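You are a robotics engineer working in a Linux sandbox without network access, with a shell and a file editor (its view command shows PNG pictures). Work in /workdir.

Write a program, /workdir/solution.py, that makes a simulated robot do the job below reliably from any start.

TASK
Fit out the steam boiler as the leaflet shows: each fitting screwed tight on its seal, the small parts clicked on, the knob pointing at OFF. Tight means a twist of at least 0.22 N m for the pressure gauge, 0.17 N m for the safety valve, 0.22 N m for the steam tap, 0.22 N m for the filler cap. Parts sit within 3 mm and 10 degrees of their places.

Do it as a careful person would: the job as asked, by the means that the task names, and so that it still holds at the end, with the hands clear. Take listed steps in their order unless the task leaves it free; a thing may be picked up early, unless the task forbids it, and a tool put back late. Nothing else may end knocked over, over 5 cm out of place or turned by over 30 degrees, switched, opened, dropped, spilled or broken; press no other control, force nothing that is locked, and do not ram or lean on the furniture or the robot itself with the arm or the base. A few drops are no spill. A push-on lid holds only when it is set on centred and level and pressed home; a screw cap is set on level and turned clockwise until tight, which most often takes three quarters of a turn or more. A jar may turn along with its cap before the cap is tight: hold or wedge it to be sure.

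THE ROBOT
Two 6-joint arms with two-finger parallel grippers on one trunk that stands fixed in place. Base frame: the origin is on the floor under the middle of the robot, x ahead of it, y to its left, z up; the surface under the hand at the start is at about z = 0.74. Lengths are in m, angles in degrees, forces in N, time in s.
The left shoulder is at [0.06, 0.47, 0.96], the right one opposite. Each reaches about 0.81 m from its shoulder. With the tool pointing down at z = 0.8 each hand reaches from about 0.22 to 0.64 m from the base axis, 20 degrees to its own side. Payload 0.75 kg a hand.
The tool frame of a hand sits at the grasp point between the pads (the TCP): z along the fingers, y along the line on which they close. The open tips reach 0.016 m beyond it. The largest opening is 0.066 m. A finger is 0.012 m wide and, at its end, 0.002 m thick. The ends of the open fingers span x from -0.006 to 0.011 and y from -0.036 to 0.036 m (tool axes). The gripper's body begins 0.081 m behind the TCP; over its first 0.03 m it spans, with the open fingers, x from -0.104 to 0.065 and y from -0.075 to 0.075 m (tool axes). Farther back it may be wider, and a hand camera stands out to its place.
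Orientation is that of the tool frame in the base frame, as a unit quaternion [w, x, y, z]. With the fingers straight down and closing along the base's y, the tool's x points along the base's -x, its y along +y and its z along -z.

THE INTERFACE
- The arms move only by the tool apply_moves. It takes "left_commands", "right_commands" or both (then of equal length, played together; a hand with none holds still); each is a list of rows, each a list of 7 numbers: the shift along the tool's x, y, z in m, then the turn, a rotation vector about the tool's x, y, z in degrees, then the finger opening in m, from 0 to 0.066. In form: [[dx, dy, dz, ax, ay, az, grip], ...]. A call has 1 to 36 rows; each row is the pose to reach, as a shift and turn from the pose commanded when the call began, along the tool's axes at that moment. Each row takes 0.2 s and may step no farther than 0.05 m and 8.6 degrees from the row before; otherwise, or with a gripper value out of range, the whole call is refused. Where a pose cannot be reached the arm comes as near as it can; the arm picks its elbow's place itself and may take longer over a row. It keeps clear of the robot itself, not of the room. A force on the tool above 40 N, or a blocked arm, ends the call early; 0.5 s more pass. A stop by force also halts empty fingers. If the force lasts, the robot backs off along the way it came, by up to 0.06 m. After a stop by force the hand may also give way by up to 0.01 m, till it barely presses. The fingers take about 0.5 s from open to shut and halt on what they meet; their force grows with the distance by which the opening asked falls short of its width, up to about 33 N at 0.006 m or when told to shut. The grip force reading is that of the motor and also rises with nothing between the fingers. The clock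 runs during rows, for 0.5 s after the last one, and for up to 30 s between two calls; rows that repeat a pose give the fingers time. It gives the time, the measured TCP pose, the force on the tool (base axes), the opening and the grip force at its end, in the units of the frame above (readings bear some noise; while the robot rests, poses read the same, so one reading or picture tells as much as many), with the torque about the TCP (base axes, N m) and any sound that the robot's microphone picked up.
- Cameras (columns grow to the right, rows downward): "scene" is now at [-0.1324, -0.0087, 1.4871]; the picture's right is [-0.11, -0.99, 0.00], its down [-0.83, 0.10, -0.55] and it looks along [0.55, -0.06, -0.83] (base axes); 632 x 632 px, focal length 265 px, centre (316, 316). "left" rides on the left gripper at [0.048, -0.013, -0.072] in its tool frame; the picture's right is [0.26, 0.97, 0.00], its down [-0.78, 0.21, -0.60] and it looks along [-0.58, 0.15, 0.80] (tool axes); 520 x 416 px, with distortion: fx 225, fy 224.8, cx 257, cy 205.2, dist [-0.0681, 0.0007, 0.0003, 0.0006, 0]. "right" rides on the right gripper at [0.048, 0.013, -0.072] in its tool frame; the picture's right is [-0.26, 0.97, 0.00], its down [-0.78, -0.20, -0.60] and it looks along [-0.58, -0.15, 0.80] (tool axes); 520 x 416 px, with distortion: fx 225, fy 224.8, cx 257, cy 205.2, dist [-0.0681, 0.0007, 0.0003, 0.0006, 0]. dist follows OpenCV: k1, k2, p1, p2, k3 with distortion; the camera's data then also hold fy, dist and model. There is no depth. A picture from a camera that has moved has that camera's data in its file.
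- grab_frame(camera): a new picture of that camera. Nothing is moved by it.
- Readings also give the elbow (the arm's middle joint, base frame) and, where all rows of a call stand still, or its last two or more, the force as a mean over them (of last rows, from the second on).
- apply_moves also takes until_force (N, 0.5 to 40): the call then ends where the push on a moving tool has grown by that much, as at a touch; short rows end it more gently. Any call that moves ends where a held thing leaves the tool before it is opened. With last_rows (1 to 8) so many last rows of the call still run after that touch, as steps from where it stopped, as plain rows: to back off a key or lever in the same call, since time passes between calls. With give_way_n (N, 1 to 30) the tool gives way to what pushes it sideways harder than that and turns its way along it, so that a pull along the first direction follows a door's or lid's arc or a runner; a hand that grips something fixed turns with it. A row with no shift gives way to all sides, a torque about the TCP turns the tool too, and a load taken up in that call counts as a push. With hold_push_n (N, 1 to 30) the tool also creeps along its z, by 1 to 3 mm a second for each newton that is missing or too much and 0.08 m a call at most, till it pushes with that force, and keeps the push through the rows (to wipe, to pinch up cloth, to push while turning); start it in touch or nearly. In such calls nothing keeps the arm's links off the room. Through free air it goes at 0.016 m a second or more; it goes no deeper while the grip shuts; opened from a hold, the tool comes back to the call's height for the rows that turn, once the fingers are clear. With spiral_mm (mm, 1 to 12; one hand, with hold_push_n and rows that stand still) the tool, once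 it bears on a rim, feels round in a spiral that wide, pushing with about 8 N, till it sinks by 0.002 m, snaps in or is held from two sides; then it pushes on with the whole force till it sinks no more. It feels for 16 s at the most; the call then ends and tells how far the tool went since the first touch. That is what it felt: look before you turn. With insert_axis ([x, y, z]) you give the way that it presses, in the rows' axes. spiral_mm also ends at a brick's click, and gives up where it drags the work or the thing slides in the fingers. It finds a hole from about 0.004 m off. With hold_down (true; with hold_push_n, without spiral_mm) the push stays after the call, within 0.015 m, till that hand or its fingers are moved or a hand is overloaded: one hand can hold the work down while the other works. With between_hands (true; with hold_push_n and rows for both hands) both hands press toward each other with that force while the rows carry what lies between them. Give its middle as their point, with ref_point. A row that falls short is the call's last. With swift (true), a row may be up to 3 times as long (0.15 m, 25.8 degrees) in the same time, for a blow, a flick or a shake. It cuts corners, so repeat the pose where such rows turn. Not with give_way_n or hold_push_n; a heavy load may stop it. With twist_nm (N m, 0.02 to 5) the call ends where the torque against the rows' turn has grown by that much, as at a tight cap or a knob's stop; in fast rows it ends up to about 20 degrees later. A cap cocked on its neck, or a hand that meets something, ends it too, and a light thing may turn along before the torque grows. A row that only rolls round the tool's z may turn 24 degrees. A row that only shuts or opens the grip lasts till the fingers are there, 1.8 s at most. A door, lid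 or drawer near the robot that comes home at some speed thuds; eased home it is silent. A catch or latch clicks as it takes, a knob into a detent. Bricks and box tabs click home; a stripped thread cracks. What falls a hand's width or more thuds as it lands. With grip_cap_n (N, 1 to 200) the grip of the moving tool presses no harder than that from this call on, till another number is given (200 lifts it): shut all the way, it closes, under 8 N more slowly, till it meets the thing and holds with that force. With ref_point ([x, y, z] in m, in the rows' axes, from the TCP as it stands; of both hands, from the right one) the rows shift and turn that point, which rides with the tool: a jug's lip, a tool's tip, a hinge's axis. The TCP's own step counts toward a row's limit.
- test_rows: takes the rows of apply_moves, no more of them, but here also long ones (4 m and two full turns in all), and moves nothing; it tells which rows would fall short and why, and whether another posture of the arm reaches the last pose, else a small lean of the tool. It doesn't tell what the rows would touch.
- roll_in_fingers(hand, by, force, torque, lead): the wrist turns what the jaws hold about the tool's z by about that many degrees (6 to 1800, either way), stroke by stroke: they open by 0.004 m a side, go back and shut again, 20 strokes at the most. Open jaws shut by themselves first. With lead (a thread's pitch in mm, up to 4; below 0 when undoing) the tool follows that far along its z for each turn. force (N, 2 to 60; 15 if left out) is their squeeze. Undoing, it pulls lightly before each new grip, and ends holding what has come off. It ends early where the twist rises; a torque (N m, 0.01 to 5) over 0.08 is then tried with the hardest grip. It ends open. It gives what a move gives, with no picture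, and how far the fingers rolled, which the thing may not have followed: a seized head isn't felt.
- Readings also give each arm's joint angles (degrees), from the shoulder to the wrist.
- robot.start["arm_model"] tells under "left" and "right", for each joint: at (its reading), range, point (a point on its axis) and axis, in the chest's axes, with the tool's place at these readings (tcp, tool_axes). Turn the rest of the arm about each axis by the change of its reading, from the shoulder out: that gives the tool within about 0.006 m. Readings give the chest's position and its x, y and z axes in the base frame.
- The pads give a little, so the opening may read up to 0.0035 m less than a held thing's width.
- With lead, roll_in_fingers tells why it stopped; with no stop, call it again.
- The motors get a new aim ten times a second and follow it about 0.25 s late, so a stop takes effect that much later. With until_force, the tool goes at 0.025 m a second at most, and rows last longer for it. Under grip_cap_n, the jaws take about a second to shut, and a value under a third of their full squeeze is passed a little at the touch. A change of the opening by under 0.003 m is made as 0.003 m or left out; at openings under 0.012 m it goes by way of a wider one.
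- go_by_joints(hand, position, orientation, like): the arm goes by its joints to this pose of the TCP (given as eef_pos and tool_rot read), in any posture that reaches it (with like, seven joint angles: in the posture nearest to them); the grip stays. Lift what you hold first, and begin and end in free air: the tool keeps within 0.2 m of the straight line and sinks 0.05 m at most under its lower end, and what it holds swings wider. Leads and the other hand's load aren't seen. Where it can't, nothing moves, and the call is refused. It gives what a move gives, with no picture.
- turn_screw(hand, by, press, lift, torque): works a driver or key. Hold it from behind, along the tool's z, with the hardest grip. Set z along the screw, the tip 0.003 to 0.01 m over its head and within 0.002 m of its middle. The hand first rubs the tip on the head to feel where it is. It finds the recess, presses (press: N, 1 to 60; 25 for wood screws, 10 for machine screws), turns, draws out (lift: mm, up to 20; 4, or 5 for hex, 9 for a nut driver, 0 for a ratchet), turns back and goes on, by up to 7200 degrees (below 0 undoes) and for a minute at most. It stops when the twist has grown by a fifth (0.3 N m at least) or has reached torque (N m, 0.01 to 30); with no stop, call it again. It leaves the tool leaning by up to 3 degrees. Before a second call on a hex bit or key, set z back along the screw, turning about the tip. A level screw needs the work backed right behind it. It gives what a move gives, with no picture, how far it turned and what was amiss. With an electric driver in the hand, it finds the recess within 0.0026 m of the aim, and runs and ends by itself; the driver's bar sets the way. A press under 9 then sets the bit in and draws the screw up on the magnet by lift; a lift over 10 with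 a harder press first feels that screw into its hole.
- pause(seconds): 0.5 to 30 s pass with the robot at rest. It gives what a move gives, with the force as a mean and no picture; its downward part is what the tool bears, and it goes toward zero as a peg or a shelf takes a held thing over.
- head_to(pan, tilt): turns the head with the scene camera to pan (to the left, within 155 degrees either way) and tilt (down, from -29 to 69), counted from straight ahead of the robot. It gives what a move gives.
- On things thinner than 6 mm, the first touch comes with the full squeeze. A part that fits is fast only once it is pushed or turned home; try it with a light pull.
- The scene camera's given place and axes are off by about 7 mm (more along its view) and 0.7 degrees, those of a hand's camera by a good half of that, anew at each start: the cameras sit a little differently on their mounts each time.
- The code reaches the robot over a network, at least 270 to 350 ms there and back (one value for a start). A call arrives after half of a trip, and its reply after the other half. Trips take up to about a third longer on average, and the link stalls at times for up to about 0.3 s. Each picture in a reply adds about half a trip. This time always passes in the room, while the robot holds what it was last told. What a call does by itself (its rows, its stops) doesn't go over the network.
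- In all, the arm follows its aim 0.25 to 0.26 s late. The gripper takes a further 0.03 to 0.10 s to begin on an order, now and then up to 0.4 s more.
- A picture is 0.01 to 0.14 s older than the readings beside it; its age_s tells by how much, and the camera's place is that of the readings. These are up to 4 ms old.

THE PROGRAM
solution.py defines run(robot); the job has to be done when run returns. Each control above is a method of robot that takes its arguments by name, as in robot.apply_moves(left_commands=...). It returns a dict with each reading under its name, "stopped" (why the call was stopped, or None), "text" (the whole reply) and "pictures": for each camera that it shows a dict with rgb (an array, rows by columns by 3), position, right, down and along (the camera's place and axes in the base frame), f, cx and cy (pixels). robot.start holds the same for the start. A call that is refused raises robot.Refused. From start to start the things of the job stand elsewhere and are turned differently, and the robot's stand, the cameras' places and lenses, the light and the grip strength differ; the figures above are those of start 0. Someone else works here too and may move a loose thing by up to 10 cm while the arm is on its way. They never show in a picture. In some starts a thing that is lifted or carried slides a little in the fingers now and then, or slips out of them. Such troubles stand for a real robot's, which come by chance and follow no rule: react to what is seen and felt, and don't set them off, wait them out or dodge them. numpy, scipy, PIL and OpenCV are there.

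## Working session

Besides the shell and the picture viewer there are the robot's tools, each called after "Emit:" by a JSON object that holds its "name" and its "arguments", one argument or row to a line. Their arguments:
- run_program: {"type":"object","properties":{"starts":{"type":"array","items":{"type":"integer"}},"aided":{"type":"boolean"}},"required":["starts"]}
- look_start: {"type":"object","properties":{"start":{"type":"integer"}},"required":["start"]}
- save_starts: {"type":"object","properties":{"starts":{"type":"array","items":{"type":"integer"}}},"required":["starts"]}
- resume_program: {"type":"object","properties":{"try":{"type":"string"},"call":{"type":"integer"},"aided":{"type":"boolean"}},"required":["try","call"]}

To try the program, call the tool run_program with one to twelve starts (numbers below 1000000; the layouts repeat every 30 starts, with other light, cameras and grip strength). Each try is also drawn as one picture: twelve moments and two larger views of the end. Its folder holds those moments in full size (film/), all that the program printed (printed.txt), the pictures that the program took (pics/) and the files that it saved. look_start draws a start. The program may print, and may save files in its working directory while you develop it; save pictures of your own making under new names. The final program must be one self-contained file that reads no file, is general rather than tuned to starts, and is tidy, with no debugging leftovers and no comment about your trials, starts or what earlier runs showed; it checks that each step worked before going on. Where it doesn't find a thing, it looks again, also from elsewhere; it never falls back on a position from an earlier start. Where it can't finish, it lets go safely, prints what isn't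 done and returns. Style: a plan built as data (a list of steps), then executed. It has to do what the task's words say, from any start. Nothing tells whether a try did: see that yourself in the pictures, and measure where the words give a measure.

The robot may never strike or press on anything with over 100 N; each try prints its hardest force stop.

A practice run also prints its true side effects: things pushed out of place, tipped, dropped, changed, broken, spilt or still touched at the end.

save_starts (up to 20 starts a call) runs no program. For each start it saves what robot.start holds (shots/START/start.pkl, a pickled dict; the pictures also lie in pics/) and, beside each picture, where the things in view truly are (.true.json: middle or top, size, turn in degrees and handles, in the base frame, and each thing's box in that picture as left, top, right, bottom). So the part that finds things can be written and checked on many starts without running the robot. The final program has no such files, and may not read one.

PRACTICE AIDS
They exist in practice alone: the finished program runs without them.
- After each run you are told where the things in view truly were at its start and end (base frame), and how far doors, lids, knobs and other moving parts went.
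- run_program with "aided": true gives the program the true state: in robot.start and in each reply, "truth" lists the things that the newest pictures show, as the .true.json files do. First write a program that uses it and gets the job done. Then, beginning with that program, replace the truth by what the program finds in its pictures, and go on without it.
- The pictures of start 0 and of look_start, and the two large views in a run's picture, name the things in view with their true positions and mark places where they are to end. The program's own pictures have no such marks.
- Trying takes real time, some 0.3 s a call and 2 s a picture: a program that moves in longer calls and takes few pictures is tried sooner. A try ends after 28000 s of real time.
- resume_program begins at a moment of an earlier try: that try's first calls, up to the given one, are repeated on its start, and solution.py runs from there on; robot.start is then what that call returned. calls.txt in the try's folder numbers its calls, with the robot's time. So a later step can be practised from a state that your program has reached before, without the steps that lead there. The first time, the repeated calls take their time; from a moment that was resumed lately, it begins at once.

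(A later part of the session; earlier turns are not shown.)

```bash
cd /workdir && cat src/i_grasps.py src/h_moves.py
```

```text
# ---------------------------------------------------------------------------- choosing how to take a thing

HOVER = 0.04
DESCENT = list(shift(z=np.array([0, 0.015, HOVER])))
REGRASP_COST = 2.0
TAKEABLE = 4.0
SHOVE, LOW_SHOVE = 0.035, 0.009
PRYING = 0.036
ATTITUDES = np.random.default_rng(0).uniform((0, -55, 0), (68, 55, 360), (600, 3))
Grasp = namedtuple('Grasp', 'arm hold tool point index')
Pusher = namedtuple('Pusher', 'arm width end load')
Shove = namedtuple('Shove', 'cost pusher tool way', defaults=[None] * 3)


def awkwardness(arm, tools, width, bulks, moves=DESCENT):
    """The cost of each tool pose, with these moves from it; infinite where there is no reach or no room."""
    cost = (angle_between(tools[:, :3, 2], -UP) / 60) ** 2
    cost[cost > 1.4] = np.inf
    spare, room = np.full(len(tools), 99.0), np.full(len(tools), 1.0)
    q = arm.joints_for(tools)
    cost += ramp(q[:, 2], 70, 40) ** 2 + ramp(q[:, 4], 35, 15) ** 2
    for move in moves:
        open_ = np.isfinite(cost)
        spare[open_] = np.minimum(spare[open_], slack(arm.joints_for(move @ tools[open_])))
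        cost[spare < 0] = np.inf
    for move in moves:
        open_ = np.isfinite(cost)
        if open_.any():
            room[open_] = np.minimum(room[open_], clearance(move @ tools[open_], hand_balls(width), bulks))
        cost[room < 1.5 * MM] = np.inf
    return cost + ramp(spare, 16, 0) ** 2 + 2 * ramp(room, 9 * MM, 0) ** 2


def pusher(arm, rake=None, in_hand=None):
    """A hand's shut fingertips, or the top end of a part that it holds by the foot."""
    if rake is None:
        return Pusher(arm, 0, TIP - 4 * MM * UP, hand_balls(0)[:12])
    return Pusher(arm, rake.holds[-1].width, apply(in_hand, (rake.height - 3 * MM) * UP), rake.surface(in_hand)[24::2])


class Planner(Mover):
    """Chooses the arm, the grasp, and any shove or stop on the table by which a thing gets to its place."""

    def grasp_costs(self, holds, T, bulks, play=0.005, dropping=False):
        """The cost of each grasp on a thing at pose T, by arm, hold, lean and azimuth."""
        costs = np.full((2, len(holds), len(LEANS), len(AZIMUTHS)), np.inf, np.float32)
        for i, arm in enumerate(self.arms.values()):
            for j, hold in enumerate(holds):
                tools = (T @ hold.drops if dropping else T) @ hold.tools[hold.fits.any(1)]
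                costs[i, j, hold.fits.any(1)] = awkwardness(arm, tools.reshape(-1, 4, 4), hold.opening(play),
                                                            bulks).reshape(tools.shape[:2]) + 0.3 * j * (not hold.aside)
                costs[i, j] += 0.8 * hold.loose * ramp(np.abs(LEANS[:, None]), 30, 50)
        return costs

    def grasp_at(self, holds, index):
        side, kind, lean, azimuth = index
        hold = holds[kind]
        return Grasp(self.arms[SIDES[side]], hold, hold.tools[lean, azimuth], hold.points[lean], tuple(index))

    def best_grasp(self, hold, T, bulks, across):
        """The easiest grasp without play; its fingers close square to a level direction, if one is given."""
        costs = self.grasp_costs([hold], T, bulks, 0) + 5 * ((T @ hold.tools)[..., :3, 1] @ across) ** 2
        if np.isinf(costs.min()):
            raise Trouble('there is no room for a hand')
        return self.grasp_at([hold], np.unravel_index(costs.argmin(), costs.shape))

    def by_spin(self, thing, T, spins, bulks, dropping=False):
        """The poses that T gives at these steps of spin, and what each grasp costs there."""
        costs = self.grasp_costs(thing.holds, T, bulks, 0.004, dropping)
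        return [(T @ rot('z', AZIMUTHS[k]), np.roll(costs, -k, -1)) for k in spins]

    def free_spots(self, thing, bulks):
        """Free places on the table: one between the arms and one in front of each."""
        points = np.c_[GRID[8::3, ::3].reshape(-1, 2), np.full(GRID[8::3, ::3].size // 2, TABLE + 0.01)]
        inland = -TABLE_TOP.moved(self.boiler).distance(points) - 0.015
        room = np.min([inland] + [bulk.distance(points) for bulk in bulks], 0) - thing.shape.radius
        crowding = np.where(room > 0.006, 0.08 * ramp(room, 0.05, 0), np.inf)
        far = [norm(points - SHOULDER[side], axis=1) for side in SIDES]
        wishes = [np.maximum(*far)] + [norm(points[:, :2] - (0.42, 0.33 * SIGN[side]), axis=1) / 3 for side in SIDES]
        return [points[np.argmin(wish + crowding), :2] for wish in wishes]

    def stops(self, thing, bulks, dropping, tilts=None):
        """The poses in which the thing could be set down on its way, with the grasps' costs."""
        found = []
        for x, y in self.free_spots(thing, bulks):
            for tilt in tilts or thing.tilts:
                T = thing.resting(tilt, 0, 0, TABLE)
                spins = [k for k, spin in enumerate(AZIMUTHS) if thing.lowest(T @ rot('z', spin)) > TABLE - 2 * MM]
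                for yaw in [0] if tilt == 0 else range(0, 360 * (tilt < 160), 30):
                    found += self.by_spin(thing, shift(x, y) @ rot('z', yaw) @ T, spins, bulks, dropping)
        return found

    def taking_costs(self, thing, T, bulks):
        """The costs of the grasps that fit. A rising hand strays along its reach, so rings are best pinched across it;
        a tilted one is best taken at its top."""
        costs = np.where([hold.fits for hold in thing.holds], self.grasp_costs(thing.holds, T, bulks), np.inf)
        for j, hold in enumerate(thing.holds):
            for i, side in enumerate(SIDES * hold.loose):
                costs[i, j] += ((T @ hold.tools)[..., :3, 1] @ unit(T[:3, 3] - SHOULDER[side])) ** 2 \
                    + 20 * ramp(tilt_of(T), 22, 40)
            if hold.aside:
                heights = apply(T @ rot('z', AZIMUTHS), (0, hold.aside * MM, 0))[:, 2]
                costs[:, j] += np.inf if on_peg(thing, T) else 2.5 * ramp(heights.max() - heights, 0, 6 * MM)
        return costs

    def plan_transfer(self, thing, goals, bulks):
        """The first carry of the cheapest way to one of the goals: its cost, the grasp, the pose to set the
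        thing at, and whether that is a goal."""
        taking = self.taking_costs(thing, thing.T, bulks)
        own = np.where([[hold.fits for hold in thing.holds]] * 2, 0, np.inf).astype(np.float32)
        for side, kind, lean, _ in thing.failed:
            own[side, kind, max(lean - 1, 0):lean + 2] += 1.2
        places, onward = goals, 2 * np.array([cost for _, cost in goals]) + own
        if (taking + onward).min() > REGRASP_COST + 1:
            stops = self.stops(thing, bulks, False)
            places, retaking = goals + stops, np.array([cost for _, cost in stops]) + own
            setting = np.array([cost for _, cost in self.stops(thing, bulks, True)]) + own \
                if thing.is_ring else retaking
            for _ in range(2):
                rest = (retaking + onward.min(0)).min((1, 2, 3, 4), keepdims=True)
                onward = np.vstack([onward[:len(goals)], setting + rest + REGRASP_COST])
        total = taking + onward
        place, *index = np.unravel_index(total.argmin(), total.shape)
        return total.min(), self.grasp_at(thing.holds, index), places[place][0], place < len(goals)

    def plan_pry(self, ring, bulks):
        """The arm, its fingertip, and the tool poses that take this tip under the ring's edge, up and across the peg,
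        in a level frame whose y points to that edge."""
        frames, options = shift(*ring.T[:2, 3], TABLE + PEG_SEAT) @ rot('z', AZIMUTHS), []
        after = [min(self.taking_costs(ring, T, bulks).min(), 9) for T in frames @ leaning(ring)]
        path = shift(0, ring.radius + np.array([4, -3.5, -10, -18]) * MM, np.array([-4.5, -4.5, 10, 11]) * MM)
        for arm in self.arms.values():
            for s in (1, -1):
                tip = TIP + [0, s * PRYING / 2, 0]
                tools = path @ rot('x', 135) @ rot('z', 90 + 90 * s) @ pose(-tip)
                costs = np.maximum(*(awkwardness(arm, frames @ tools[i], PRYING, bulks) for i in (0, -1))) \
                    + after + frames[:, :3, 1] @ (10 * ring.T[:3, 2] - 2500 * norm(self.dragged) * self.dragged)
                options.append((costs.min(), arm, tip, tools, frames[costs.argmin()]))
        cost, *best = min(options, key=lambda option: option[0])
        if np.isinf(cost):
            raise Trouble(f'no hand can get under the {ring.name}')
        return best

    def escapes(self, thing, bulks):
        """The straight ways along which a thing could slide to where it can be taken: cost, direction and length.
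        Those that lead close by something cost more."""
        points, edge, found = thing.surface(above(thing.T, 3 * MM))[:, :3], TABLE_TOP.moved(self.boiler), []
        least = min(0, *(bulk.distance(points).min() for bulk in bulks)) - MM
        for way in rot('z', AZIMUTHS)[:, :3, 0]:
            cost = 0
            for length in np.arange(0.02, 0.2, 0.02):
                swept = points + way * np.array([length, length - 0.01])[:, None, None]
                room = min(bulk.distance(swept).min() for bulk in bulks)
                if room < least or edge.distance(swept).max() > -0.015:
                    break
                cost += 0.5 + 0.4 * ramp(room, 0.025, 0)
                taking = self.taking_costs(thing, pose(way * length) @ thing.T, bulks).min()
                if taking < TAKEABLE - 0.4:
                    found.append((cost + taking / 2, way, length))
                    break
        return sorted(found, key=lambda escape: escape[0])

    def shove_at(self, pusher, thing, T, way, bulks):
        """The easiest shove along a way for a thing at pose T: low down and with room to spare, if that can be.
        It is sought over the hand's attitude, and the pusher's height and its distance from the thing."""
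        arm, own, foot = pusher.arm, [bulk.moved(T) for bulk in thing.bulks], apply(T, thing.shape.centre)
        foot[2] = thing.lowest(T)
        behind, height = np.mgrid[:60, :70].reshape(2, -1, 1) * MM
        inside = np.min([bulk.distance(foot - behind * way + height * UP) for bulk in own], 0) < 0
        flank = behind[inside].max(initial=0)
        highest = height[inside & (behind[:, 0] > flank - 1.5 * MM)].max(initial=LOW_SHOVE + 3 * MM) - 3 * MM
        balls = np.vstack([pusher.load, hand_balls(pusher.width)])

        def judged(x):
            gap_, rise = np.clip(x[:, 3:], (0.01, LOW_SHOVE), (0.025, highest)).T
            tools = from_above(arm.side, foot - np.outer(flank + gap_, way) + np.outer(rise, UP), *x.T[:3]) @ pose(-pusher.end)
            room = (slack(arm.joints_for(tools)) + 1) * 2 * MM
            for move, obstacles, less in ((0 * UP, bulks, MM), (way * SHOVE * 0.7, bulks, 0), (0 * UP, own, 4 * MM),
                                          (0.015 * UP, own, 4 * MM)):
                open_ = room > -0.012
                room[open_] = np.minimum(room[open_], clearance(pose(move) @ tools[open_], balls, obstacles, 0.012) - less)
            cost = (x[:, 0] / 70) ** 2 + 70 * (rise - LOW_SHOVE) + 30 * gap_ + 2 * ramp(room, 8 * MM, 0) ** 2
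            return cost + np.maximum(-room, 0) / MM, room, tools

        seeds = np.c_[ATTITUDES, np.full(len(ATTITUDES), 0.013), np.resize([LOW_SHOVE, highest, highest], len(ATTITUDES))]
        costs, room, _ = judged(seeds)
        if room.max() > -0.009:
            x, _ = search(lambda x: -judged(x)[0], np.diag([5, 8, 12, 0.003, 0.005]) ** 2, seeds[np.argsort(costs)[:12]], 5)
            (cost,), (room,), (tool,) = judged(x[None])
            if room > -3 * MM:
                return Shove(cost, pusher, tool, way)
        return Shove(np.inf)

    def plan_shove(self, pushers, thing, escapes, bulks):
        """The first shove along the cheapest escape that one of these pushers can see through."""
        best = Shove(np.inf)
        for (cost, way, length), pusher_ in product(escapes, pushers):
            if cost + 0.5 < best.cost:
                first = last = self.shove_at(pusher_, thing, thing.T, way, bulks)
                if cost + first.cost / 2 < best.cost and length > 0.05:
                    last = self.shove_at(pusher_, thing, pose(way * (length - 0.025)) @ thing.T, way, bulks)
                best = min(best, first._replace(cost=cost + max(first.cost, last.cost) / 2), key=lambda shove: shove.cost)
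        return best

    def rake_costs(self, rake, thing, escapes, bulks):
        """For each grasp on the rake, the cost of shoving the thing clear with it; the straighter it is held the better."""
        hold, costs = rake.holds[-1], np.full((2, len(rake.holds), len(LEANS), len(AZIMUTHS)), np.inf, np.float32)
        for (i, arm), (lean, next_lean) in product(enumerate(self.arms.values()), ((0, 1), (-1, -2))):
            cost = self.plan_shove([pusher(arm, rake, inverse(hold.tools[lean, 0]))], thing, escapes, bulks).cost
            costs[i, -1, lean], costs[i, -1, next_lean] = cost, cost + 0.4
        return costs - min(costs.min(), 99)


# ---------------------------------------------------------------------------- getting about and looking round

TABLE_CLUTTER = slab((230, 900), (-700, 700), (740, 815))
BOILER_CLUTTER = slab((-90, 100), (-148, 148), (0, 45))
SURVEY_POINTS = GRID[::7, ::7].reshape(-1, 2)


class Mover(World):
    """Moves one arm at a time, while the other waits aside."""

    def rest_posture(self, side):
        return solve(side, from_above(side, [0.30, 0.42 * SIGN[side], 1.06]))

    def go(self, arm, q, bulks=None):
        """Takes an arm to these joint angles by a free way."""
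        for other in self.arms.values():
            if other is not arm and np.abs(other.q - self.rest_posture(other.side))[:3].max() > 12:
                self.travel(other, self.rest_posture(other.side), bulks)
        self.travel(arm, q, bulks)

    def travel(self, arm, q, bulks):
        bulks = self.bulks() if bulks is None else bulks
        if not arm.in_step:
            arm.jump(arm.q)
        for margin in (0.028, 0.015, 0.006):
            path = route(arm, arm.q, q, self.balls(arm), bulks, margin)
            if path is not None:
                break
        else:
            raise Trouble(f'no free way for the {arm.side} arm')
        arm.insist(arm.glide(path[1:], pace=0.9 if margin > 0.02 and not arm.cradling else 0.5))

    def sweep(self, arm, points, worth, views, distance, most, bulks):
        """Takes pictures of those points that the views so far show least, while that pays."""
        arm.grip = WIDE if arm.held is None else arm.grip
        for _ in range(most if worth.any() else 0):
            wanted = worth * 0.3 ** self.coverage(views, points, distance)
            gain, q = self.vantage(arm, points, wanted, distance, bulks)
            if gain < 0.02 * worth.sum():
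                return
            self.go(arm, q, bulks)
            views.append(self.look(arm))
            self.calibrate_on_boiler(views[-1])

    def field(self, side):
        """Points just over the table and the boiler, and how far each is this arm's to look at."""
        points = np.c_[SURVEY_POINTS, self.floor(SURVEY_POINTS) + 0.015]
        open_ = (norm(points - SHOULDER[side], axis=1) < 0.8) & (LEAFLET_BULK.moved(self.leaflet).distance(points) > 0.02)
        return points, open_ * ramp(points[:, 1] * SIGN[side], -0.08, 0.02) * ramp(np.abs(points[:, 1]), 0.7, 0.55)

    def survey(self):
        """Calibrates both arms on the boiler and finds what lies on the table."""
        self.adopt(np.zeros(len(DOUBT)), DOUBT)
        views = [self.look(arm) for arm in self.arms.values()]
        for view in views:
            self.calibrate_mount(view)
        for side, arm in self.arms.items():
            arm.jump(self.rest_posture(side))
        for pan in (0, 25, -25, 0):
            if self.find_fixtures(self.robot.grab_frame(camera='scene')['pictures']['scene']):
                break
            self.robot.head_to(pan=pan, tilt=50)
        else:
            raise Trouble('the boiler is not in sight')
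        for view in views:
            self.calibrate_on_boiler(view, searching=True)
        for side, arm in self.arms.items():
            own = [view for view in views if view.side == side and view.shows_boiler]
            for distance in (0.3, 0.24, 0.22, 0.2, 0.2, 0.24, 0.24):
                if len(own) < 5:
                    marks, bulks = apply(self.boiler, BOILER_MARKS.centres), self.bulks() + [TABLE_CLUTTER]
                    self.go(arm, self.vantage(arm, marks + 0.005 * UP, np.ones(len(marks)), distance, bulks, own)[1], bulks)
                    views.append(self.look(arm))
                    own += [views[-1]] * self.calibrate_on_boiler(views[-1], searching=len(own) < 4)
            if len(own) < 4:
                raise Trouble(f'the {side} camera cannot make out the boiler')
            self.calibrate_colours(own)
            points, worth = self.field(side)
            self.sweep(arm, points, worth * (points[:, 2] < 0.8), views, 0.3, 7, bulks)
        self.calibrate_afresh(views)
        self.refit_leaflet(views)
        self.identify(views)
        for arm in list(self.arms.values())[::-1] * 2:
            if any(thing.T is None for thing in self.things.values()):
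                points, worth = self.field(arm.side)
                self.sweep(arm, points, worth * (points[:, 2] < 0.8), views, 0.2, 4, self.bulks() + [TABLE_CLUTTER])
                self.identify(views)

    def find(self, thing, places=(), views=()):
        """Looks for a thing in the given views, then in new ones: round where it was and the other places where it
        may be, and farther and farther off."""
        bulks, views = self.bulks() + [TABLE_CLUTTER, BOILER_CLUTTER.moved(self.boiler)], list(views)
        places = [self.boiler[:3, 3] if thing.T is None else thing.centre, *places]
        thing.expected, thing.T = [] if thing.T is None else [thing.T], None
        if views:
            self.identify(views)
        arms = sorted(self.arms.values(), key=lambda arm: norm(places[-1] - SHOULDER[arm.side]))
        for radius, distance, most in ((0.06, 0.19, 3), (0.15, 0.22, 3), (0.3, 0.26, 4), (2, 0.26, 7), (2, 0.2, 8)):
            for arm in arms:
                if thing.T is not None:
                    return
                points, worth = self.field(arm.side)
                off, count = norm(points[:, None, :2] - np.array(places)[:, :2], axis=2).min(1), len(views)
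                self.sweep(arm, points, worth * (off < radius), views, distance, most, bulks)
                if len(views) > count:
                    self.review(views)
        if thing.T is None:
            raise Hopeless(f'the {thing.name} is nowhere to be seen')
```

```bash
cd /workdir && cat src/b_arm.py; grep -n -A14 'def squashed' src/d_solids.py; cat dev/rec.py dev/sub.py
```

```text
# ---------------------------------------------------------------------------- the arms
# Joints: waist, shoulder, elbow, forearm roll, wrist pitch, wrist roll.

SIDES = ('left', 'right')
SIGN = {'left': 1, 'right': -1}
SHOULDER = {side: np.array([0.06, 0.47 * SIGN[side], 0.96]) for side in SIDES}
UPPER_ARM, CRANK, FOREARM, HAND = np.hypot(0.3, 0.06), np.degrees(np.arctan2(0.06, 0.3)), 0.3, 0.2
LOWEST = np.array([-110, -70, 27, -160, 15, -168.0])
HIGHEST = np.array([110, 68, 165, 160, 119, 168.0])
STIFFNESS = np.array([120, 200, 400, 58, 200, 20.0])  # N m per radian
STRAIN = 18  # N upward, a reading that the joints' friction does not account for
STRETCHED = 43  # an elbow angle below which its friction reads as a force that may stop a slow move
WIDE = 0.066
TIP = np.array([0.0043, 0.0, 0.016])
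RUB_LINES = np.array([0, 0, 0.7, 1.3, 1.9, 2.5, 3, 1.5, 0, -0.7, -1.3, -1.9, -2.5, -3, -3]) * MM


class Trouble(Exception):
    """A step went otherwise than planned."""


class Hopeless(Trouble):
    """A trouble that another try would not mend."""


def forward(side, q):
    """The tool pose at joint angles q."""
    q = np.moveaxis(np.asarray(q, float), -1, 0)
    return (shift(*SHOULDER[side]) @ rot('z', q[0]) @ rot('y', q[1]) @ shift(0.06, 0, 0.3) @ rot('y', q[2])
            @ shift(z=FOREARM) @ rot('z', q[3]) @ rot('y', q[4]) @ rot('z', q[5]) @ shift(z=HAND))


def solve(side, T):
    """The joint angles for tool pose T, with the elbow up and the wrist bent down."""
    wrist = T[..., :3, 3] - HAND * T[..., :3, 2] - SHOULDER[side]
    cosine = ((wrist ** 2).sum(-1) - UPPER_ARM ** 2 - FOREARM ** 2) / (2 * UPPER_ARM * FOREARM)
    bend = np.arccos(np.clip(cosine, -1, 1))
    pitch = np.arctan2(norm(wrist[..., :2], axis=-1), wrist[..., 2]) \
        - np.arctan2(FOREARM * np.sin(bend), UPPER_ARM + FOREARM * np.cos(bend))
    waist, shoulder, elbow = heading(wrist), np.degrees(pitch) - CRANK, np.degrees(bend) + CRANK
    M = rot('y', -shoulder - elbow) @ rot('z', -waist) @ T
    return np.stack([waist, shoulder, elbow, heading(M[..., :2, 2]), tilt_of(M),
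                     heading(M[..., 2, :2] * [-1, 1])], -1)


def slack(q):
    """Degrees left to the nearest working limit of a joint; negative beyond one."""
    return np.minimum(q - LOWEST, HIGHEST - q).min(-1)


def jacobian(side, q, point):
    """How a point on the tool shifts, and the tool turns, for a degree of each joint."""
    T = forward(side, np.vstack([q, q + 0.01 * np.eye(6)])) @ pose(point)
    return np.stack([gap(moved, T[0]) * 100 for moved in T[1:]], 1)


def stiff_step(side, q, point, move):
    """The joint step that shifts a point on the tool while the elbow stays still."""
    return np.linalg.pinv(jacobian(side, q, point)[:3] * [1, 1, 0, 1, 1, 0]) @ move


def nominal_mount(side):
    s = SIGN[side]
    axes = np.array([[0.2572 * s, 0.9663, 0], [-0.7755, 0.2064 * s, -0.5966], [-0.5765, 0.1534 * s, 0.8026]])
    return pose([0.048, -0.013 * s, -0.072], Rotation.from_matrix(axes.T).as_matrix())


def servo_model(q):
    """How far each joint sags from its aim, and how far friction makes it trail."""
    _, shoulder, elbow, roll, pitch, _ = np.moveaxis(np.radians(q), -1, 0)
    sine, cosine = np.sin(shoulder + elbow), np.cos(shoulder + elbow)
    upper, fore, one = 0.06 * np.cos(shoulder) + 0.3 * np.sin(shoulder), 0.3 * sine, np.ones(np.shape(roll))
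    hand = HAND * (sine * np.cos(pitch) + cosine * np.sin(pitch) * np.cos(roll))
    sag = [0 * one, 0.03 + 3.83 * upper + 2.31 * fore + 1.71 * hand, -0.35 + 2.43 * fore + 0.19 * hand,
           -2.7 * HAND * sine * np.sin(pitch) * np.sin(roll), 1.2 * hand, 0 * one]
    friction = [0.12 * one, 0.5 + 1.46 * upper + 1.36 * fore + 0.51 * hand, 0.05 + 1.68 * fore - 1.92 * hand,
                0.2 * one, 0.3 * one, 0.25 * one]
    return np.stack(sag, -1), np.stack(friction, -1)


class Arm:
    """One arm: what it was told, what it reads, and where it truly is."""

    def __init__(self, robot, side, pair):
        self.robot, self.side, self.pair = robot, side, pair
        self.offset = np.zeros(6)
        self.mount, self.stand = nominal_mount(side), np.eye(4)
        self.aim, self.in_step = None, False
        self.lean = np.zeros(6)
        self.grip = self.spread = WIDE
        self.held = self.grasp = self.in_hand = None
        self.clicks = 0
        self.take_reading(robot.start)

    def take_reading(self, reply):
        w, x, y, z = reply[self.side + '_tool_rot']
        read = pose(reply[self.side + '_eef_pos'], Rotation.from_quat([x, y, z, w]).as_matrix())
        self.read = solve(self.side, read)
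        self.width, self.squeeze = reply[self.side + '_gripper_width'], reply[self.side + '_grasp_force']
        self.force, self.torque = (np.array(reply[self.side + name]) for name in ('_contact_force', '_ft_torque'))
        self.stop, self.reply = reply['stopped'] or '', reply
        self.in_step &= not self.stop  # a stop of either arm resets what both were told
        self.clicks += bool(re.search('heard.*(snap|click)', reply['text']))

    def call(self, control, **arguments):
        try:
            reply = getattr(self.robot, control)(**arguments)
        except self.robot.Refused as refusal:
            raise Trouble(f'the {self.side} arm refused a move: {refusal}') from refusal
        for arm in self.pair.values():
            arm.take_reading(reply)

    @property
    def cradling(self):
        return self.held is not None and self.grasp.hold.loose

    @property
    def misled(self):
        """Whether the last stop may have been brought on by the joints' friction alone."""
        return 'force' in self.stop and self.q[2] < STRETCHED and self.force[2] < STRAIN

    @property
    def q(self):
        return self.read + self.offset

    @property
    def tool(self):
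        return self.tool_at(self.q)

    def tool_at(self, q):
        return self.stand @ forward(self.side, q)

    def joints_for(self, T):
        return solve(self.side, inverse(self.stand) @ T)

    def jump(self, q):
        """Goes by the joints through free air, which also makes the commanded pose known."""
        aim = q - self.offset - servo_model(q)[0]
        T = forward(self.side, aim)
        x, y, z, w = Rotation.from_matrix(T[:3, :3]).as_quat()
        like = np.insert(aim * [-SIGN[self.side], 1, 1, -SIGN[self.side], 1, -SIGN[self.side]], 2, 0)
        self.call('go_by_joints', hand=self.side, position=T[:3, 3].tolist(), orientation=[w, x, y, z],
                  like=like.tolist())
        self.aim = self.read - servo_model(self.q)[0] if self.stop else aim
        self.in_step, self.lean = not self.stop, np.zeros(6)

    def command(self, aims, pace=1.0, wait=0, **options):
        """Plays a path of commanded joint angles; pace is the share of the top speed."""
        aims = np.vstack([self.aim, aims])
        T = forward(self.side, aims)
        swing = Rotation.from_matrix(np.swapaxes(T[:-1, :3, :3], 1, 2) @ T[1:, :3, :3]).magnitude()
        lengths = np.maximum.reduce([norm(np.diff(T[:, :3, 3], axis=0), axis=1) / 0.042, np.degrees(swing) / 7.6,
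                                     np.abs(np.diff(aims, axis=0)).max(1) / 10]) / pace
        lengths = np.maximum(lengths, -np.diff(aims[:, 2]) / np.interp(aims[1:, 2], (50, 85), (3, 10)))  # stretch slowly
        clock = np.r_[0, np.cumsum(lengths + 1e-9)]
        ticks = np.linspace(0, clock[-1], int(clock[-1]) + 2)[1:]
        aims = np.stack([np.interp(ticks, clock, joint) for joint in aims.T], 1)
        aims = np.vstack([aims, np.tile(aims[-1], (wait, 1))])
        while len(aims):
            steps = inverse(forward(self.side, self.aim)) @ forward(self.side, aims[:36])
            turns = turn_of(steps[:, :3, :3])
            count = 1 + int(np.cumprod(norm(np.diff(turns, axis=0), axis=1) < 8.5).sum())
            rows = np.c_[steps[:, :3, 3], turns, np.full(len(steps), self.grip)][:count]
            lead = self.aim - self.read
            self.call('apply_moves', **{self.side + '_commands': rows.tolist()}, **options)
            if self.cradling and 'left the tool' in self.stop:  # a cradled ring rattles between the pads
                row = re.search(r'row (\d+)', self.stop)
                aims, lean = aims[min(int(row[1]) if row else count, len(aims) - 1):], self.lean
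                self.jump(self.q)
                self.lean = lean
            elif self.stop or 'out of reach' in self.reply['text']:
                self.aim = self.read + (-servo_model(self.q)[0] if self.stop else np.clip(lead, -2, 2))
                self.in_step = False
                return False
            else:
                self.aim, aims = aims[count - 1], aims[count:]
        return True

    def insist(self, went):
        if not went:
            raise Trouble(f'the {self.side} arm was stopped: {self.stop or "out of reach"}')

    def follow(self, path, **options):
        """Leads the joints along a path of true angles, allowing for their sag and friction."""
        path = np.vstack([self.q, path])
        leans = [self.lean]
        for step in np.diff(path, axis=0):
            leans.append(np.clip(leans[-1] + step / 0.2, -1, 1))
        path, leans = np.insert(path, 1, path[0], 0), np.insert(leans, 1, leans[1], 0)
        sag, friction = servo_model(path)
        aims = path - self.offset - sag + 0.85 * friction * leans
        aims += (self.aim - aims[0]) * np.exp(-norm(path - path[0], axis=1, keepdims=True) / 40)
        self.lean = leans[-1]
        return self.command(aims[1:], **options)

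    def glide(self, path, pace):
        """Follows a path through free air, taking it up again where the friction of a stretched arm has stopped it."""
        for _ in range(5):
            if self.follow(path, pace=pace):
                return True
            path = path[min(np.abs(path - self.q).sum(1).argmin() + 1, len(path) - 1):]
            if not self.misled and not ('force' in self.stop and self.q[2] < 70 and path[-1, 2] < STRETCHED):
                break
            self.lean, pace = np.zeros(6), min(pace, 0.5)
        return False

    def slide(self, T, pace):
        """Moves the tool along a straight line."""
        path = self.joints_for(between(self.tool, T)[1:])
        if slack(path).min() < min(-5, slack(self.q) - 1):
            raise Trouble('the arm cannot reach that far')
        return self.glide(path, pace)

    def bear(self, T, point, force):
        """Aims at T, and beyond it by as much as makes a point on the tool push straight down with this force."""
        q = self.joints_for(T)
        sag, friction = servo_model(q)
        torques = np.degrees(jacobian(self.side, self.q, point)[:3]).T @ (-UP * force)
        lead = np.degrees(torques / STIFFNESS) + 0.85 * friction * np.eye(6)[1]
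        return self.command([q - self.offset - sag + lead], pace=0.15)

    def relax(self):
        """Makes the arm carry just its own weight where it is."""
        self.lean = np.zeros(6)
        self.command([self.read - servo_model(self.q)[0]], pace=0.3)

    def step_to(self, aim, way=1):
        """Takes a small step; a shoulder that is to go that way is first led to where it stops sticking."""
        if way * (aim[1] - self.aim[1]) > 0:
            sag, friction = servo_model(self.q)
            aim[1] += way * max(0, way * (self.read - sag - self.aim)[1] + 0.85 * friction[1])
            self.lean[1] = way
        self.insist(self.command([aim], wait=1) or self.misled)

    def step_down(self, error, drop, point):
        """Sinks by a step, and takes out most of what a point on the tool is off sideways and in its attitude."""
        aim = self.tool_at(self.aim)
        step = error * [0.6, 0.6, 0, 0.4, 0.4, 0.4] - drop * np.eye(6)[2]
        self.step_to(self.joints_for(nudge(aim, step, apply(aim, point))))

    def inch(self, error, drop, point):
        """A finer step: down or up by the shoulder alone, and sideways by the wrist, which has the least play."""
        rates, step = jacobian(self.side, self.q, point)[:3], np.zeros(6)
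        across = error[:2] * 0.9 / max(1, norm(error[:2]) / (2 * MM))
        way = np.sign(drop)
        step[1] = way * max(0, way * np.linalg.solve(rates[:, [1, 3, 4]], np.r_[across, -drop])[0])
        step[3:5] = np.linalg.solve(rates[:2, 3:5], across - rates[:2, 1] * step[1])
        self.step_to(self.aim + np.clip(step, -3, 3), way)

    def twist(self, T):
        """The torque on the hand about the axis of pose T, with the joints' friction in it."""
        return (self.torque + np.cross(self.tool[:3, 3] - T[:3, 3], self.force)) @ T[:3, 2]

    def error(self, T, point):
        return gap(T @ pose(point), self.tool @ pose(point))

    def home_in(self, T, point, across):
        """Comes down on T till a point on the tool is no farther off sideways than that, or a few steps at that
        height have not got it there."""
        heights = []
        while len(heights) < 18 and np.sum(np.less(heights, 3 * MM)) < 10 and self.force[2] < STRAIN:
            error = self.error(T, point)
            heights.append(-error[2])
            if heights[-1] < MM and norm(error[:2]) < across:
                return
            if heights[-1] > 3 * MM and len(heights) > 4 and heights[-5] - heights[-1] < 1.2 * MM:
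                break
            drop = np.clip(0.65 * heights[-1], 0, (6 if heights[-1] > 0.012 else 3.5) * MM) * (heights[-1] > 0.6 * MM)
            (self.step_down if heights[-1] > 4 * MM and self.q[2] > STRETCHED else self.inch)(error, drop, point)
        if self.error(T, point)[2] < -4 * MM:
            raise Trouble(f'something is in the way of the {self.side} hand')

    def sink(self, T, point, patience=3):
        """Sinks toward T till it is there or bears lightly on something; returns the height left."""
        heights = [-self.error(T, point)[2]]
        while heights[-1] > 0.5 * MM and self.force[2] < STRAIN \
                and (len(heights) <= patience or heights[-1 - patience] - heights[-1] > 1.5 * MM):
            self.inch(self.error(T, point), np.clip(heights[-1], 1.2 * MM, 2.5 * MM), point)
            heights.append(-self.error(T, point)[2])
        return heights[-1]

    def creep(self, goal, point):
        """Leads a point on the tool toward a goal in small steps, minding its height most and its track least.
        The elbow stays still, and the shoulder, which moves in jerks, is spared."""
        error = goal - apply(self.tool, point)
        way = unit(error)
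        care = 0.4 * np.eye(3) + 0.6 * np.outer(way, way) + np.outer(UP, UP)
        for _ in range(int(norm(error) / (4 * MM)) + 3):
            if error @ way > 2 * MM:
                rates = np.vstack([care @ jacobian(self.side, self.q, point)[:3], np.diag([1, 8, 999, 1, 1, 999]) * MM])
                move = 0.6 * error + way * (min(error @ way, 6 * MM) - 0.6 * error @ way)
                step = np.linalg.pinv(rates)[:, :3] @ care @ move
                self.step_to(self.aim + step, np.sign(step[1]) * (abs(step[1]) > 0.25))
                error = goal - apply(self.tool, point)

    def ease_up(self, height, point):
        """Lifts a point on the tool straight up, step by step."""
        T = above(self.tool, height)
        for _ in range(10):
            if self.error(T, point)[2] > 0:
                self.inch(self.error(T, point), -3 * MM, point)

    def rub(self, T, point):
        """Rubs a point on the tool to and fro over T, line by line, till it drops; returns T moved to that place.
        The shoulder stays as it is, and so does its light push."""
        along = unit(self.tool[:3, 1] * [1, 1, 0])
        axes, weights = np.array([np.cross(along, UP), along]), np.array([5000] * 3 + [1] * 3)
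        moves = (np.linalg.pinv(weights[:, None] * jacobian(self.side, self.q, point) * [1, 0, 1, 1, 1, 1]) * weights)[:, :3]
        first = error = self.error(T, point)
        aim, lag, play = self.aim + moves @ (first[:3] * [1, 1, 0]), 0.0, np.array([2.5, -2.5]) * MM
        for i, line in enumerate(RUB_LINES):
            wanted = np.array([line, (-1) ** i * 3 * MM])
            self.insist(self.command([aim + moves @ axes.T @ (wanted + [lag, play[i % 2]])], pace=0.06))
            error = self.error(T, point)
            if error[2] - first[2] > 1.6 * MM:
                break
            short = wanted + axes @ error[:3]
            lag, play[i % 2] = np.clip([lag + 0.6 * short[0], play[i % 2] + short[1]], -0.009, 0.009)
        self.insist(self.command([aim - moves @ (error[:3] * [1, 1, 0])], pace=0.1))
        return pose(-error[:3] * [1, 1, 0]) @ T

    def push(self, T, point, hardest, enough=99):
        """Pushes down ever harder, till there is a click or it bears at T with enough force; returns the height
        left."""
        force, clicks, counter = 3, self.clicks, np.zeros(3)
        left = self.sink(T, point)
        while force <= hardest and self.clicks == clicks:
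            went = self.bear(pose(counter) @ above(T, left - 0.002), point, force)
            error = self.error(T, point)[:3]
            before, left, counter = left, -error[2], np.clip(counter + error * [0.7, 0.7, 0], -0.005, 0.005)
            if not went or left < -2.5 * MM or left < 2 * MM and before - left < 0.3 * MM and force >= enough:
                break
            force += 3 * (before - left < 2.5 * MM)
        self.relax()
        return left
97:    def squashed(self, across, squash):
98-        """This shape, which is a ring's, made that much narrower along a direction."""
99-        spokes = [unit(solid.rings * [1, 1, 0]) for solid in self.solids]
100-        return Shape(*(Solid(solid.rings + squash * out * (0.5 - (out @ across)[..., None] ** 2), solid.material)
101-                       for solid, out in zip(self.solids, spokes)))
102-
103-    @cached_property
104-    def skin(self):
105-        """Points spread evenly over the open faces, with their normals and materials; the length
106-        of a normal is the point's weight, which makes small patches of a colour count for more."""
107-        rng, samples = np.random.default_rng(0), []
108-        hulls = [ConvexHull(solid.corners) for solid in self.solids]
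109-        density = 300 / sum(hull.area for hull in hulls)
110-        for solid, hull in zip(self.solids, hulls):
111-            a, b, c = np.moveaxis(solid.corners[hull.simplices], 1, 0)


import pickle, time, traceback
np.set_printoptions(precision=2, suppress=True, linewidth=200)
LOG=[]
class Rec:
    def __init__(s,r): s._r=r;s.start=r.start;s.Refused=r.Refused;s.last=r.start;s.truth={};LOG.append(('start',{},s._strip(r.start)))
    def _strip(s,o):
        d={k:v for k,v in o.items() if k!='pictures'}
        t=o.get('truth') or []
        if isinstance(t,dict): t=t.get('things',[])
        for a in t: s.truth[a['name']]=a
        if 'time' in o: s.time=o['time']
        d['pictures']={c:{k:v for k,v in p.items() if k!='rgb'} for c,p in o.get('pictures',{}).items()};return d
    def __getattr__(s,n):
        def f(**k):
            o=getattr(s._r,n)(**k);LOG.append((n,k,s._strip(o)));s.last=o
            if o.get('stopped') and 'left the tool' not in o['stopped'] and 'torque grew' not in o['stopped'] or 'out of reach' in o['text']: print('!!',ncalls(),(o.get('stopped') or str(extra(o)))[:90])
            return o
        return f
def extra(o): return [l for l in o['text'].split('\n') if not l.startswith(('left_','right_','chest','head pan','time','left joints allow','right joints allow'))]
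def note(tag,**k): LOG.append(('note:'+tag,k,{}))
import builtins
say=builtins.print
TRACE=open('trace.txt','w')
def print(*a,**k): say(*a,**k,file=TRACE,flush=True)
def run(robot):
    try: main(Rec(robot))
    except Exception: say(traceback.format_exc()[-1000:]);print(traceback.format_exc())
    finally: pickle.dump(LOG,open('log.pkl','wb'))
TN=lambda n:n.replace('blue stopper','blue outlet stopper').replace(' lens',' lamp lens')
def ncalls(): return sum(1 for n,_,_ in LOG if not n.startswith('note') and n!='start')+Rec.base
Rec.base=0
def save(W,tag):
    d=dict(tints=W.tints,errors=W.errors,doubt=W.doubt,boiler_guess=W.boiler_guess,leaflet=W.leaflet,call=ncalls(),truth=W.robot.truth,
        things={n:(t.T,t.fitted) for n,t in W.things.items()},arms={s:(a.aim,a.in_step,a.lean,a.grip,a.held and (a.held.name,a.grasp.index),a.in_hand) for s,a in W.arms.items()},
        first={s:(dict(rgb=v.raw,f=v.focal[0],fy=v.focal[1],cx=v.middle[0],cy=v.middle[1],dist=v.distortion),None) for s,v in W.first_views.items()})
    pickle.dump(d,open('ck_%s.pkl'%tag,'wb'));print('ck',tag,d['call'])
def load(W,path):
    d=pickle.load(open('/workdir/runs/%s/ck_%s.pkl'%tuple(path.split(':')),'rb'));W.adopt(d['errors'],d['doubt']);W.boiler_guess,W.leaflet=d['boiler_guess'],d['leaflet'];Rec.base=d['call'];W.tints=d.get('tints',W.tints)
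    if hasattr(W.robot,'truth'): W.robot.truth={**d['truth'],**W.robot.truth}
    for n,(T,f) in d['things'].items(): W.things[n].T,W.things[n].fitted=T,f
    for s,a in W.arms.items(): a.aim,a.in_step,a.lean,a.grip,h,a.in_hand=d['arms'][s];a.held=h and W.things[h[0]];a.grasp=h and W.grasp_at(a.held.holds,h[1])
    for s,(p,m) in d['first'].items(): v=W.first_views[s]=View(p,W.tints[s]);v.side,v.width,v.held,v.window=s,WIDE,None,None
import sys
VERBOSE=False;CUR=[''];MERIT=[0]
E6=np.array([1e3,1e3,1e3,1,1,1])
def hook(cls,name):
    def deco(f):
        old=getattr(cls,name);setattr(cls,name,lambda *a,**k:f(old,*a,**k))
    return deco
def tr(W,n): t=W.robot.truth.get(TN(n),{});return '%s y%s t%s'%(t.get('centre'),t.get('yaw'),t.get('tilt'))
def sounds(arm): return [l[:50] for l in extra(arm.reply) if l.strip() and 'stops so far' not in l][:2] or ''
def caller(n=3): return sys._getframe(n).f_code.co_name
@hook(Handler,'merit')
def _(old,W,th,T,v,outs,shape=None):
    m=old(W,th,T,v,outs,shape);MERIT.append(round(float(m),2));note('fit',kind=caller(),name=th.name,T=T,agree=agreement(outs),merit=m,errors=W.errors,boiler=W.boiler,side=v.side);return m
@hook(Handler,'check_hand')
def _(old,W,arm,v):
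    MERIT.clear();n=arm.held.name
    try: old(W,arm,v)
    except Trouble: print('   unseen c%d w%.1f'%(ncalls(),arm.width*1e3),MERIT,tr(W,n));raise
@hook(Handler,'take')
def _(old,W,th,g):
    print(' take %s c%d %s hold %d lean %.0f'%(th.name,ncalls(),g.arm.side,th.holds.index(g.hold),angle_between((th.T@g.tool)[:3,2],-UP)),tr(W,th.name));old(W,th,g)
    print('  held c%d w%.1f g%.0f'%(ncalls(),g.arm.width*1e3,g.arm.reply[g.arm.side+'_grasp_force']),MERIT,(gap(g.arm.in_hand@g.tool@pose(g.point),pose(g.point))*E6).round(1),tr(W,th.name))
@hook(Handler,'set_down')
def _(old,W,arm,place,**k):
    th=arm.held;old(W,arm,place,**k);print('  set c%d'%ncalls(),(th.centre*1e3).round(),'t%.0f'%angle_between(th.T[:3,2],UP),tr(W,th.name))
@hook(Handler,'sight')
def _(old,W,arm,site,rest):
    T=old(W,arm,site,rest);e=-arm.error(T,arm.in_hand[:3,3])*E6;note('sight',e=e,name=arm.held.name,in_hand=arm.in_hand)
    if e[2]<rest[2,3]*0+[s.entry-s.rest for s in FITTING if s.part==arm.held.name][0]+8: print('   sight c%d'%ncalls(),e.round(1)[:5],MERIT,tr(W,arm.held.name))
    return T
@hook(Arm,'sink')
def _(old,arm,T,p,**k):
    c=ncalls();left=old(arm,T,p,**k);who=caller()
    if who in('insert','slip_over','shove'): print('  sink c%d n%d'%(ncalls(),ncalls()-c),(-arm.error(T,p)*E6).round(1)[:5],'w%.1f F%.0f'%(arm.width*1e3,norm(arm.force)),tr(arm,CUR[0]),sounds(arm))
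    return left
@hook(Arm,'rub')
def _(old,arm,T,p):
    c=ncalls();R=old(arm,T,p);print('  rub n%d'%(ncalls()-c),(gap(R,T)[:2]*1e3).round(1));return R
@hook(Arm,'push')
def _(old,s,T,p,*a,**k):
    c=s.clicks;n=ncalls();left=old(s,T,p,*a,**k);print('  push c%d n%d left %.1f click %d'%(ncalls(),ncalls()-n,left*1e3,s.clicks-c),s.side[0],'lean %.0f'%angle_between(s.tool[:3,2],-UP),(s.error(T,p)[:2]*1e3).round(1),tr(s,CUR[0]));return left
@hook(Handler,'inspect')
def _(old,W,arm,th,site):
    T=old(W,arm,th,site);print('  seat c%d'%ncalls(),(T[:3,3]*1e3).round(1),'tilt %.1f head %.0f'%(angle_between(T[:3,2],UP),heading(T[:3,0])),tr(W,th.name));return T
@hook(Fitter,'best_stroke')
def _(old,W,th,*a):
    g,stroke=old(W,th,*a)
    if caller()!='look_over': print('  strokes c%d'%ncalls(),g.arm.side,stroke,'lean %.0f'%angle_between(g.tool[:3,2],-UP),caller())
    return g,stroke
@hook(Fitter,'wrench')
def _(old,W,th,g,T,*r,**k):
    e=old(W,th,g,T,*r,**k);print('  turn %.0f'%e[0],e[1],tr(W,CUR[0])[15:]);return e
@hook(Fitter,'twists')
def _(old,W,g,T,stroke):
    L=[]
    try:
        for t in old(W,g,T,stroke): L.append(round(float(t),2));yield t
    finally: print('  twists w%.0f'%(g.arm.width*1e3),L,tr(W,CUR[0])[15:])
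@hook(Handler,'shove')
def _(old,W,th,sh):
    print('  shove',th.name,'c%d t%.0f'%(ncalls(),W.robot.time),(apply(th.T,th.shape.centre)*1e3).round(),'tilt %.0f'%angle_between(th.T[:3,2],UP),tr(W,th.name),'%.1f %s %s way %.0f h%.0f'%(sh.cost,sh.pusher.arm.side,'rake' if sh.pusher.width else 'tips',heading(sh.way),(apply(sh.tool,sh.pusher.end)[2]-TABLE)*1e3));old(W,th,sh)
def sub(f,a,b,n=1):
    f='/workdir/src/'+[x for x in __import__('os').listdir('/workdir/src') if x.startswith(f+'_')][0] if len(f)==1 else f
    s=open(f).read();assert a in s,(f,a);assert n==0 or s.count(a)==n,(f,a,s.count(a));open(f,'w').write(s.replace(a,b))
```

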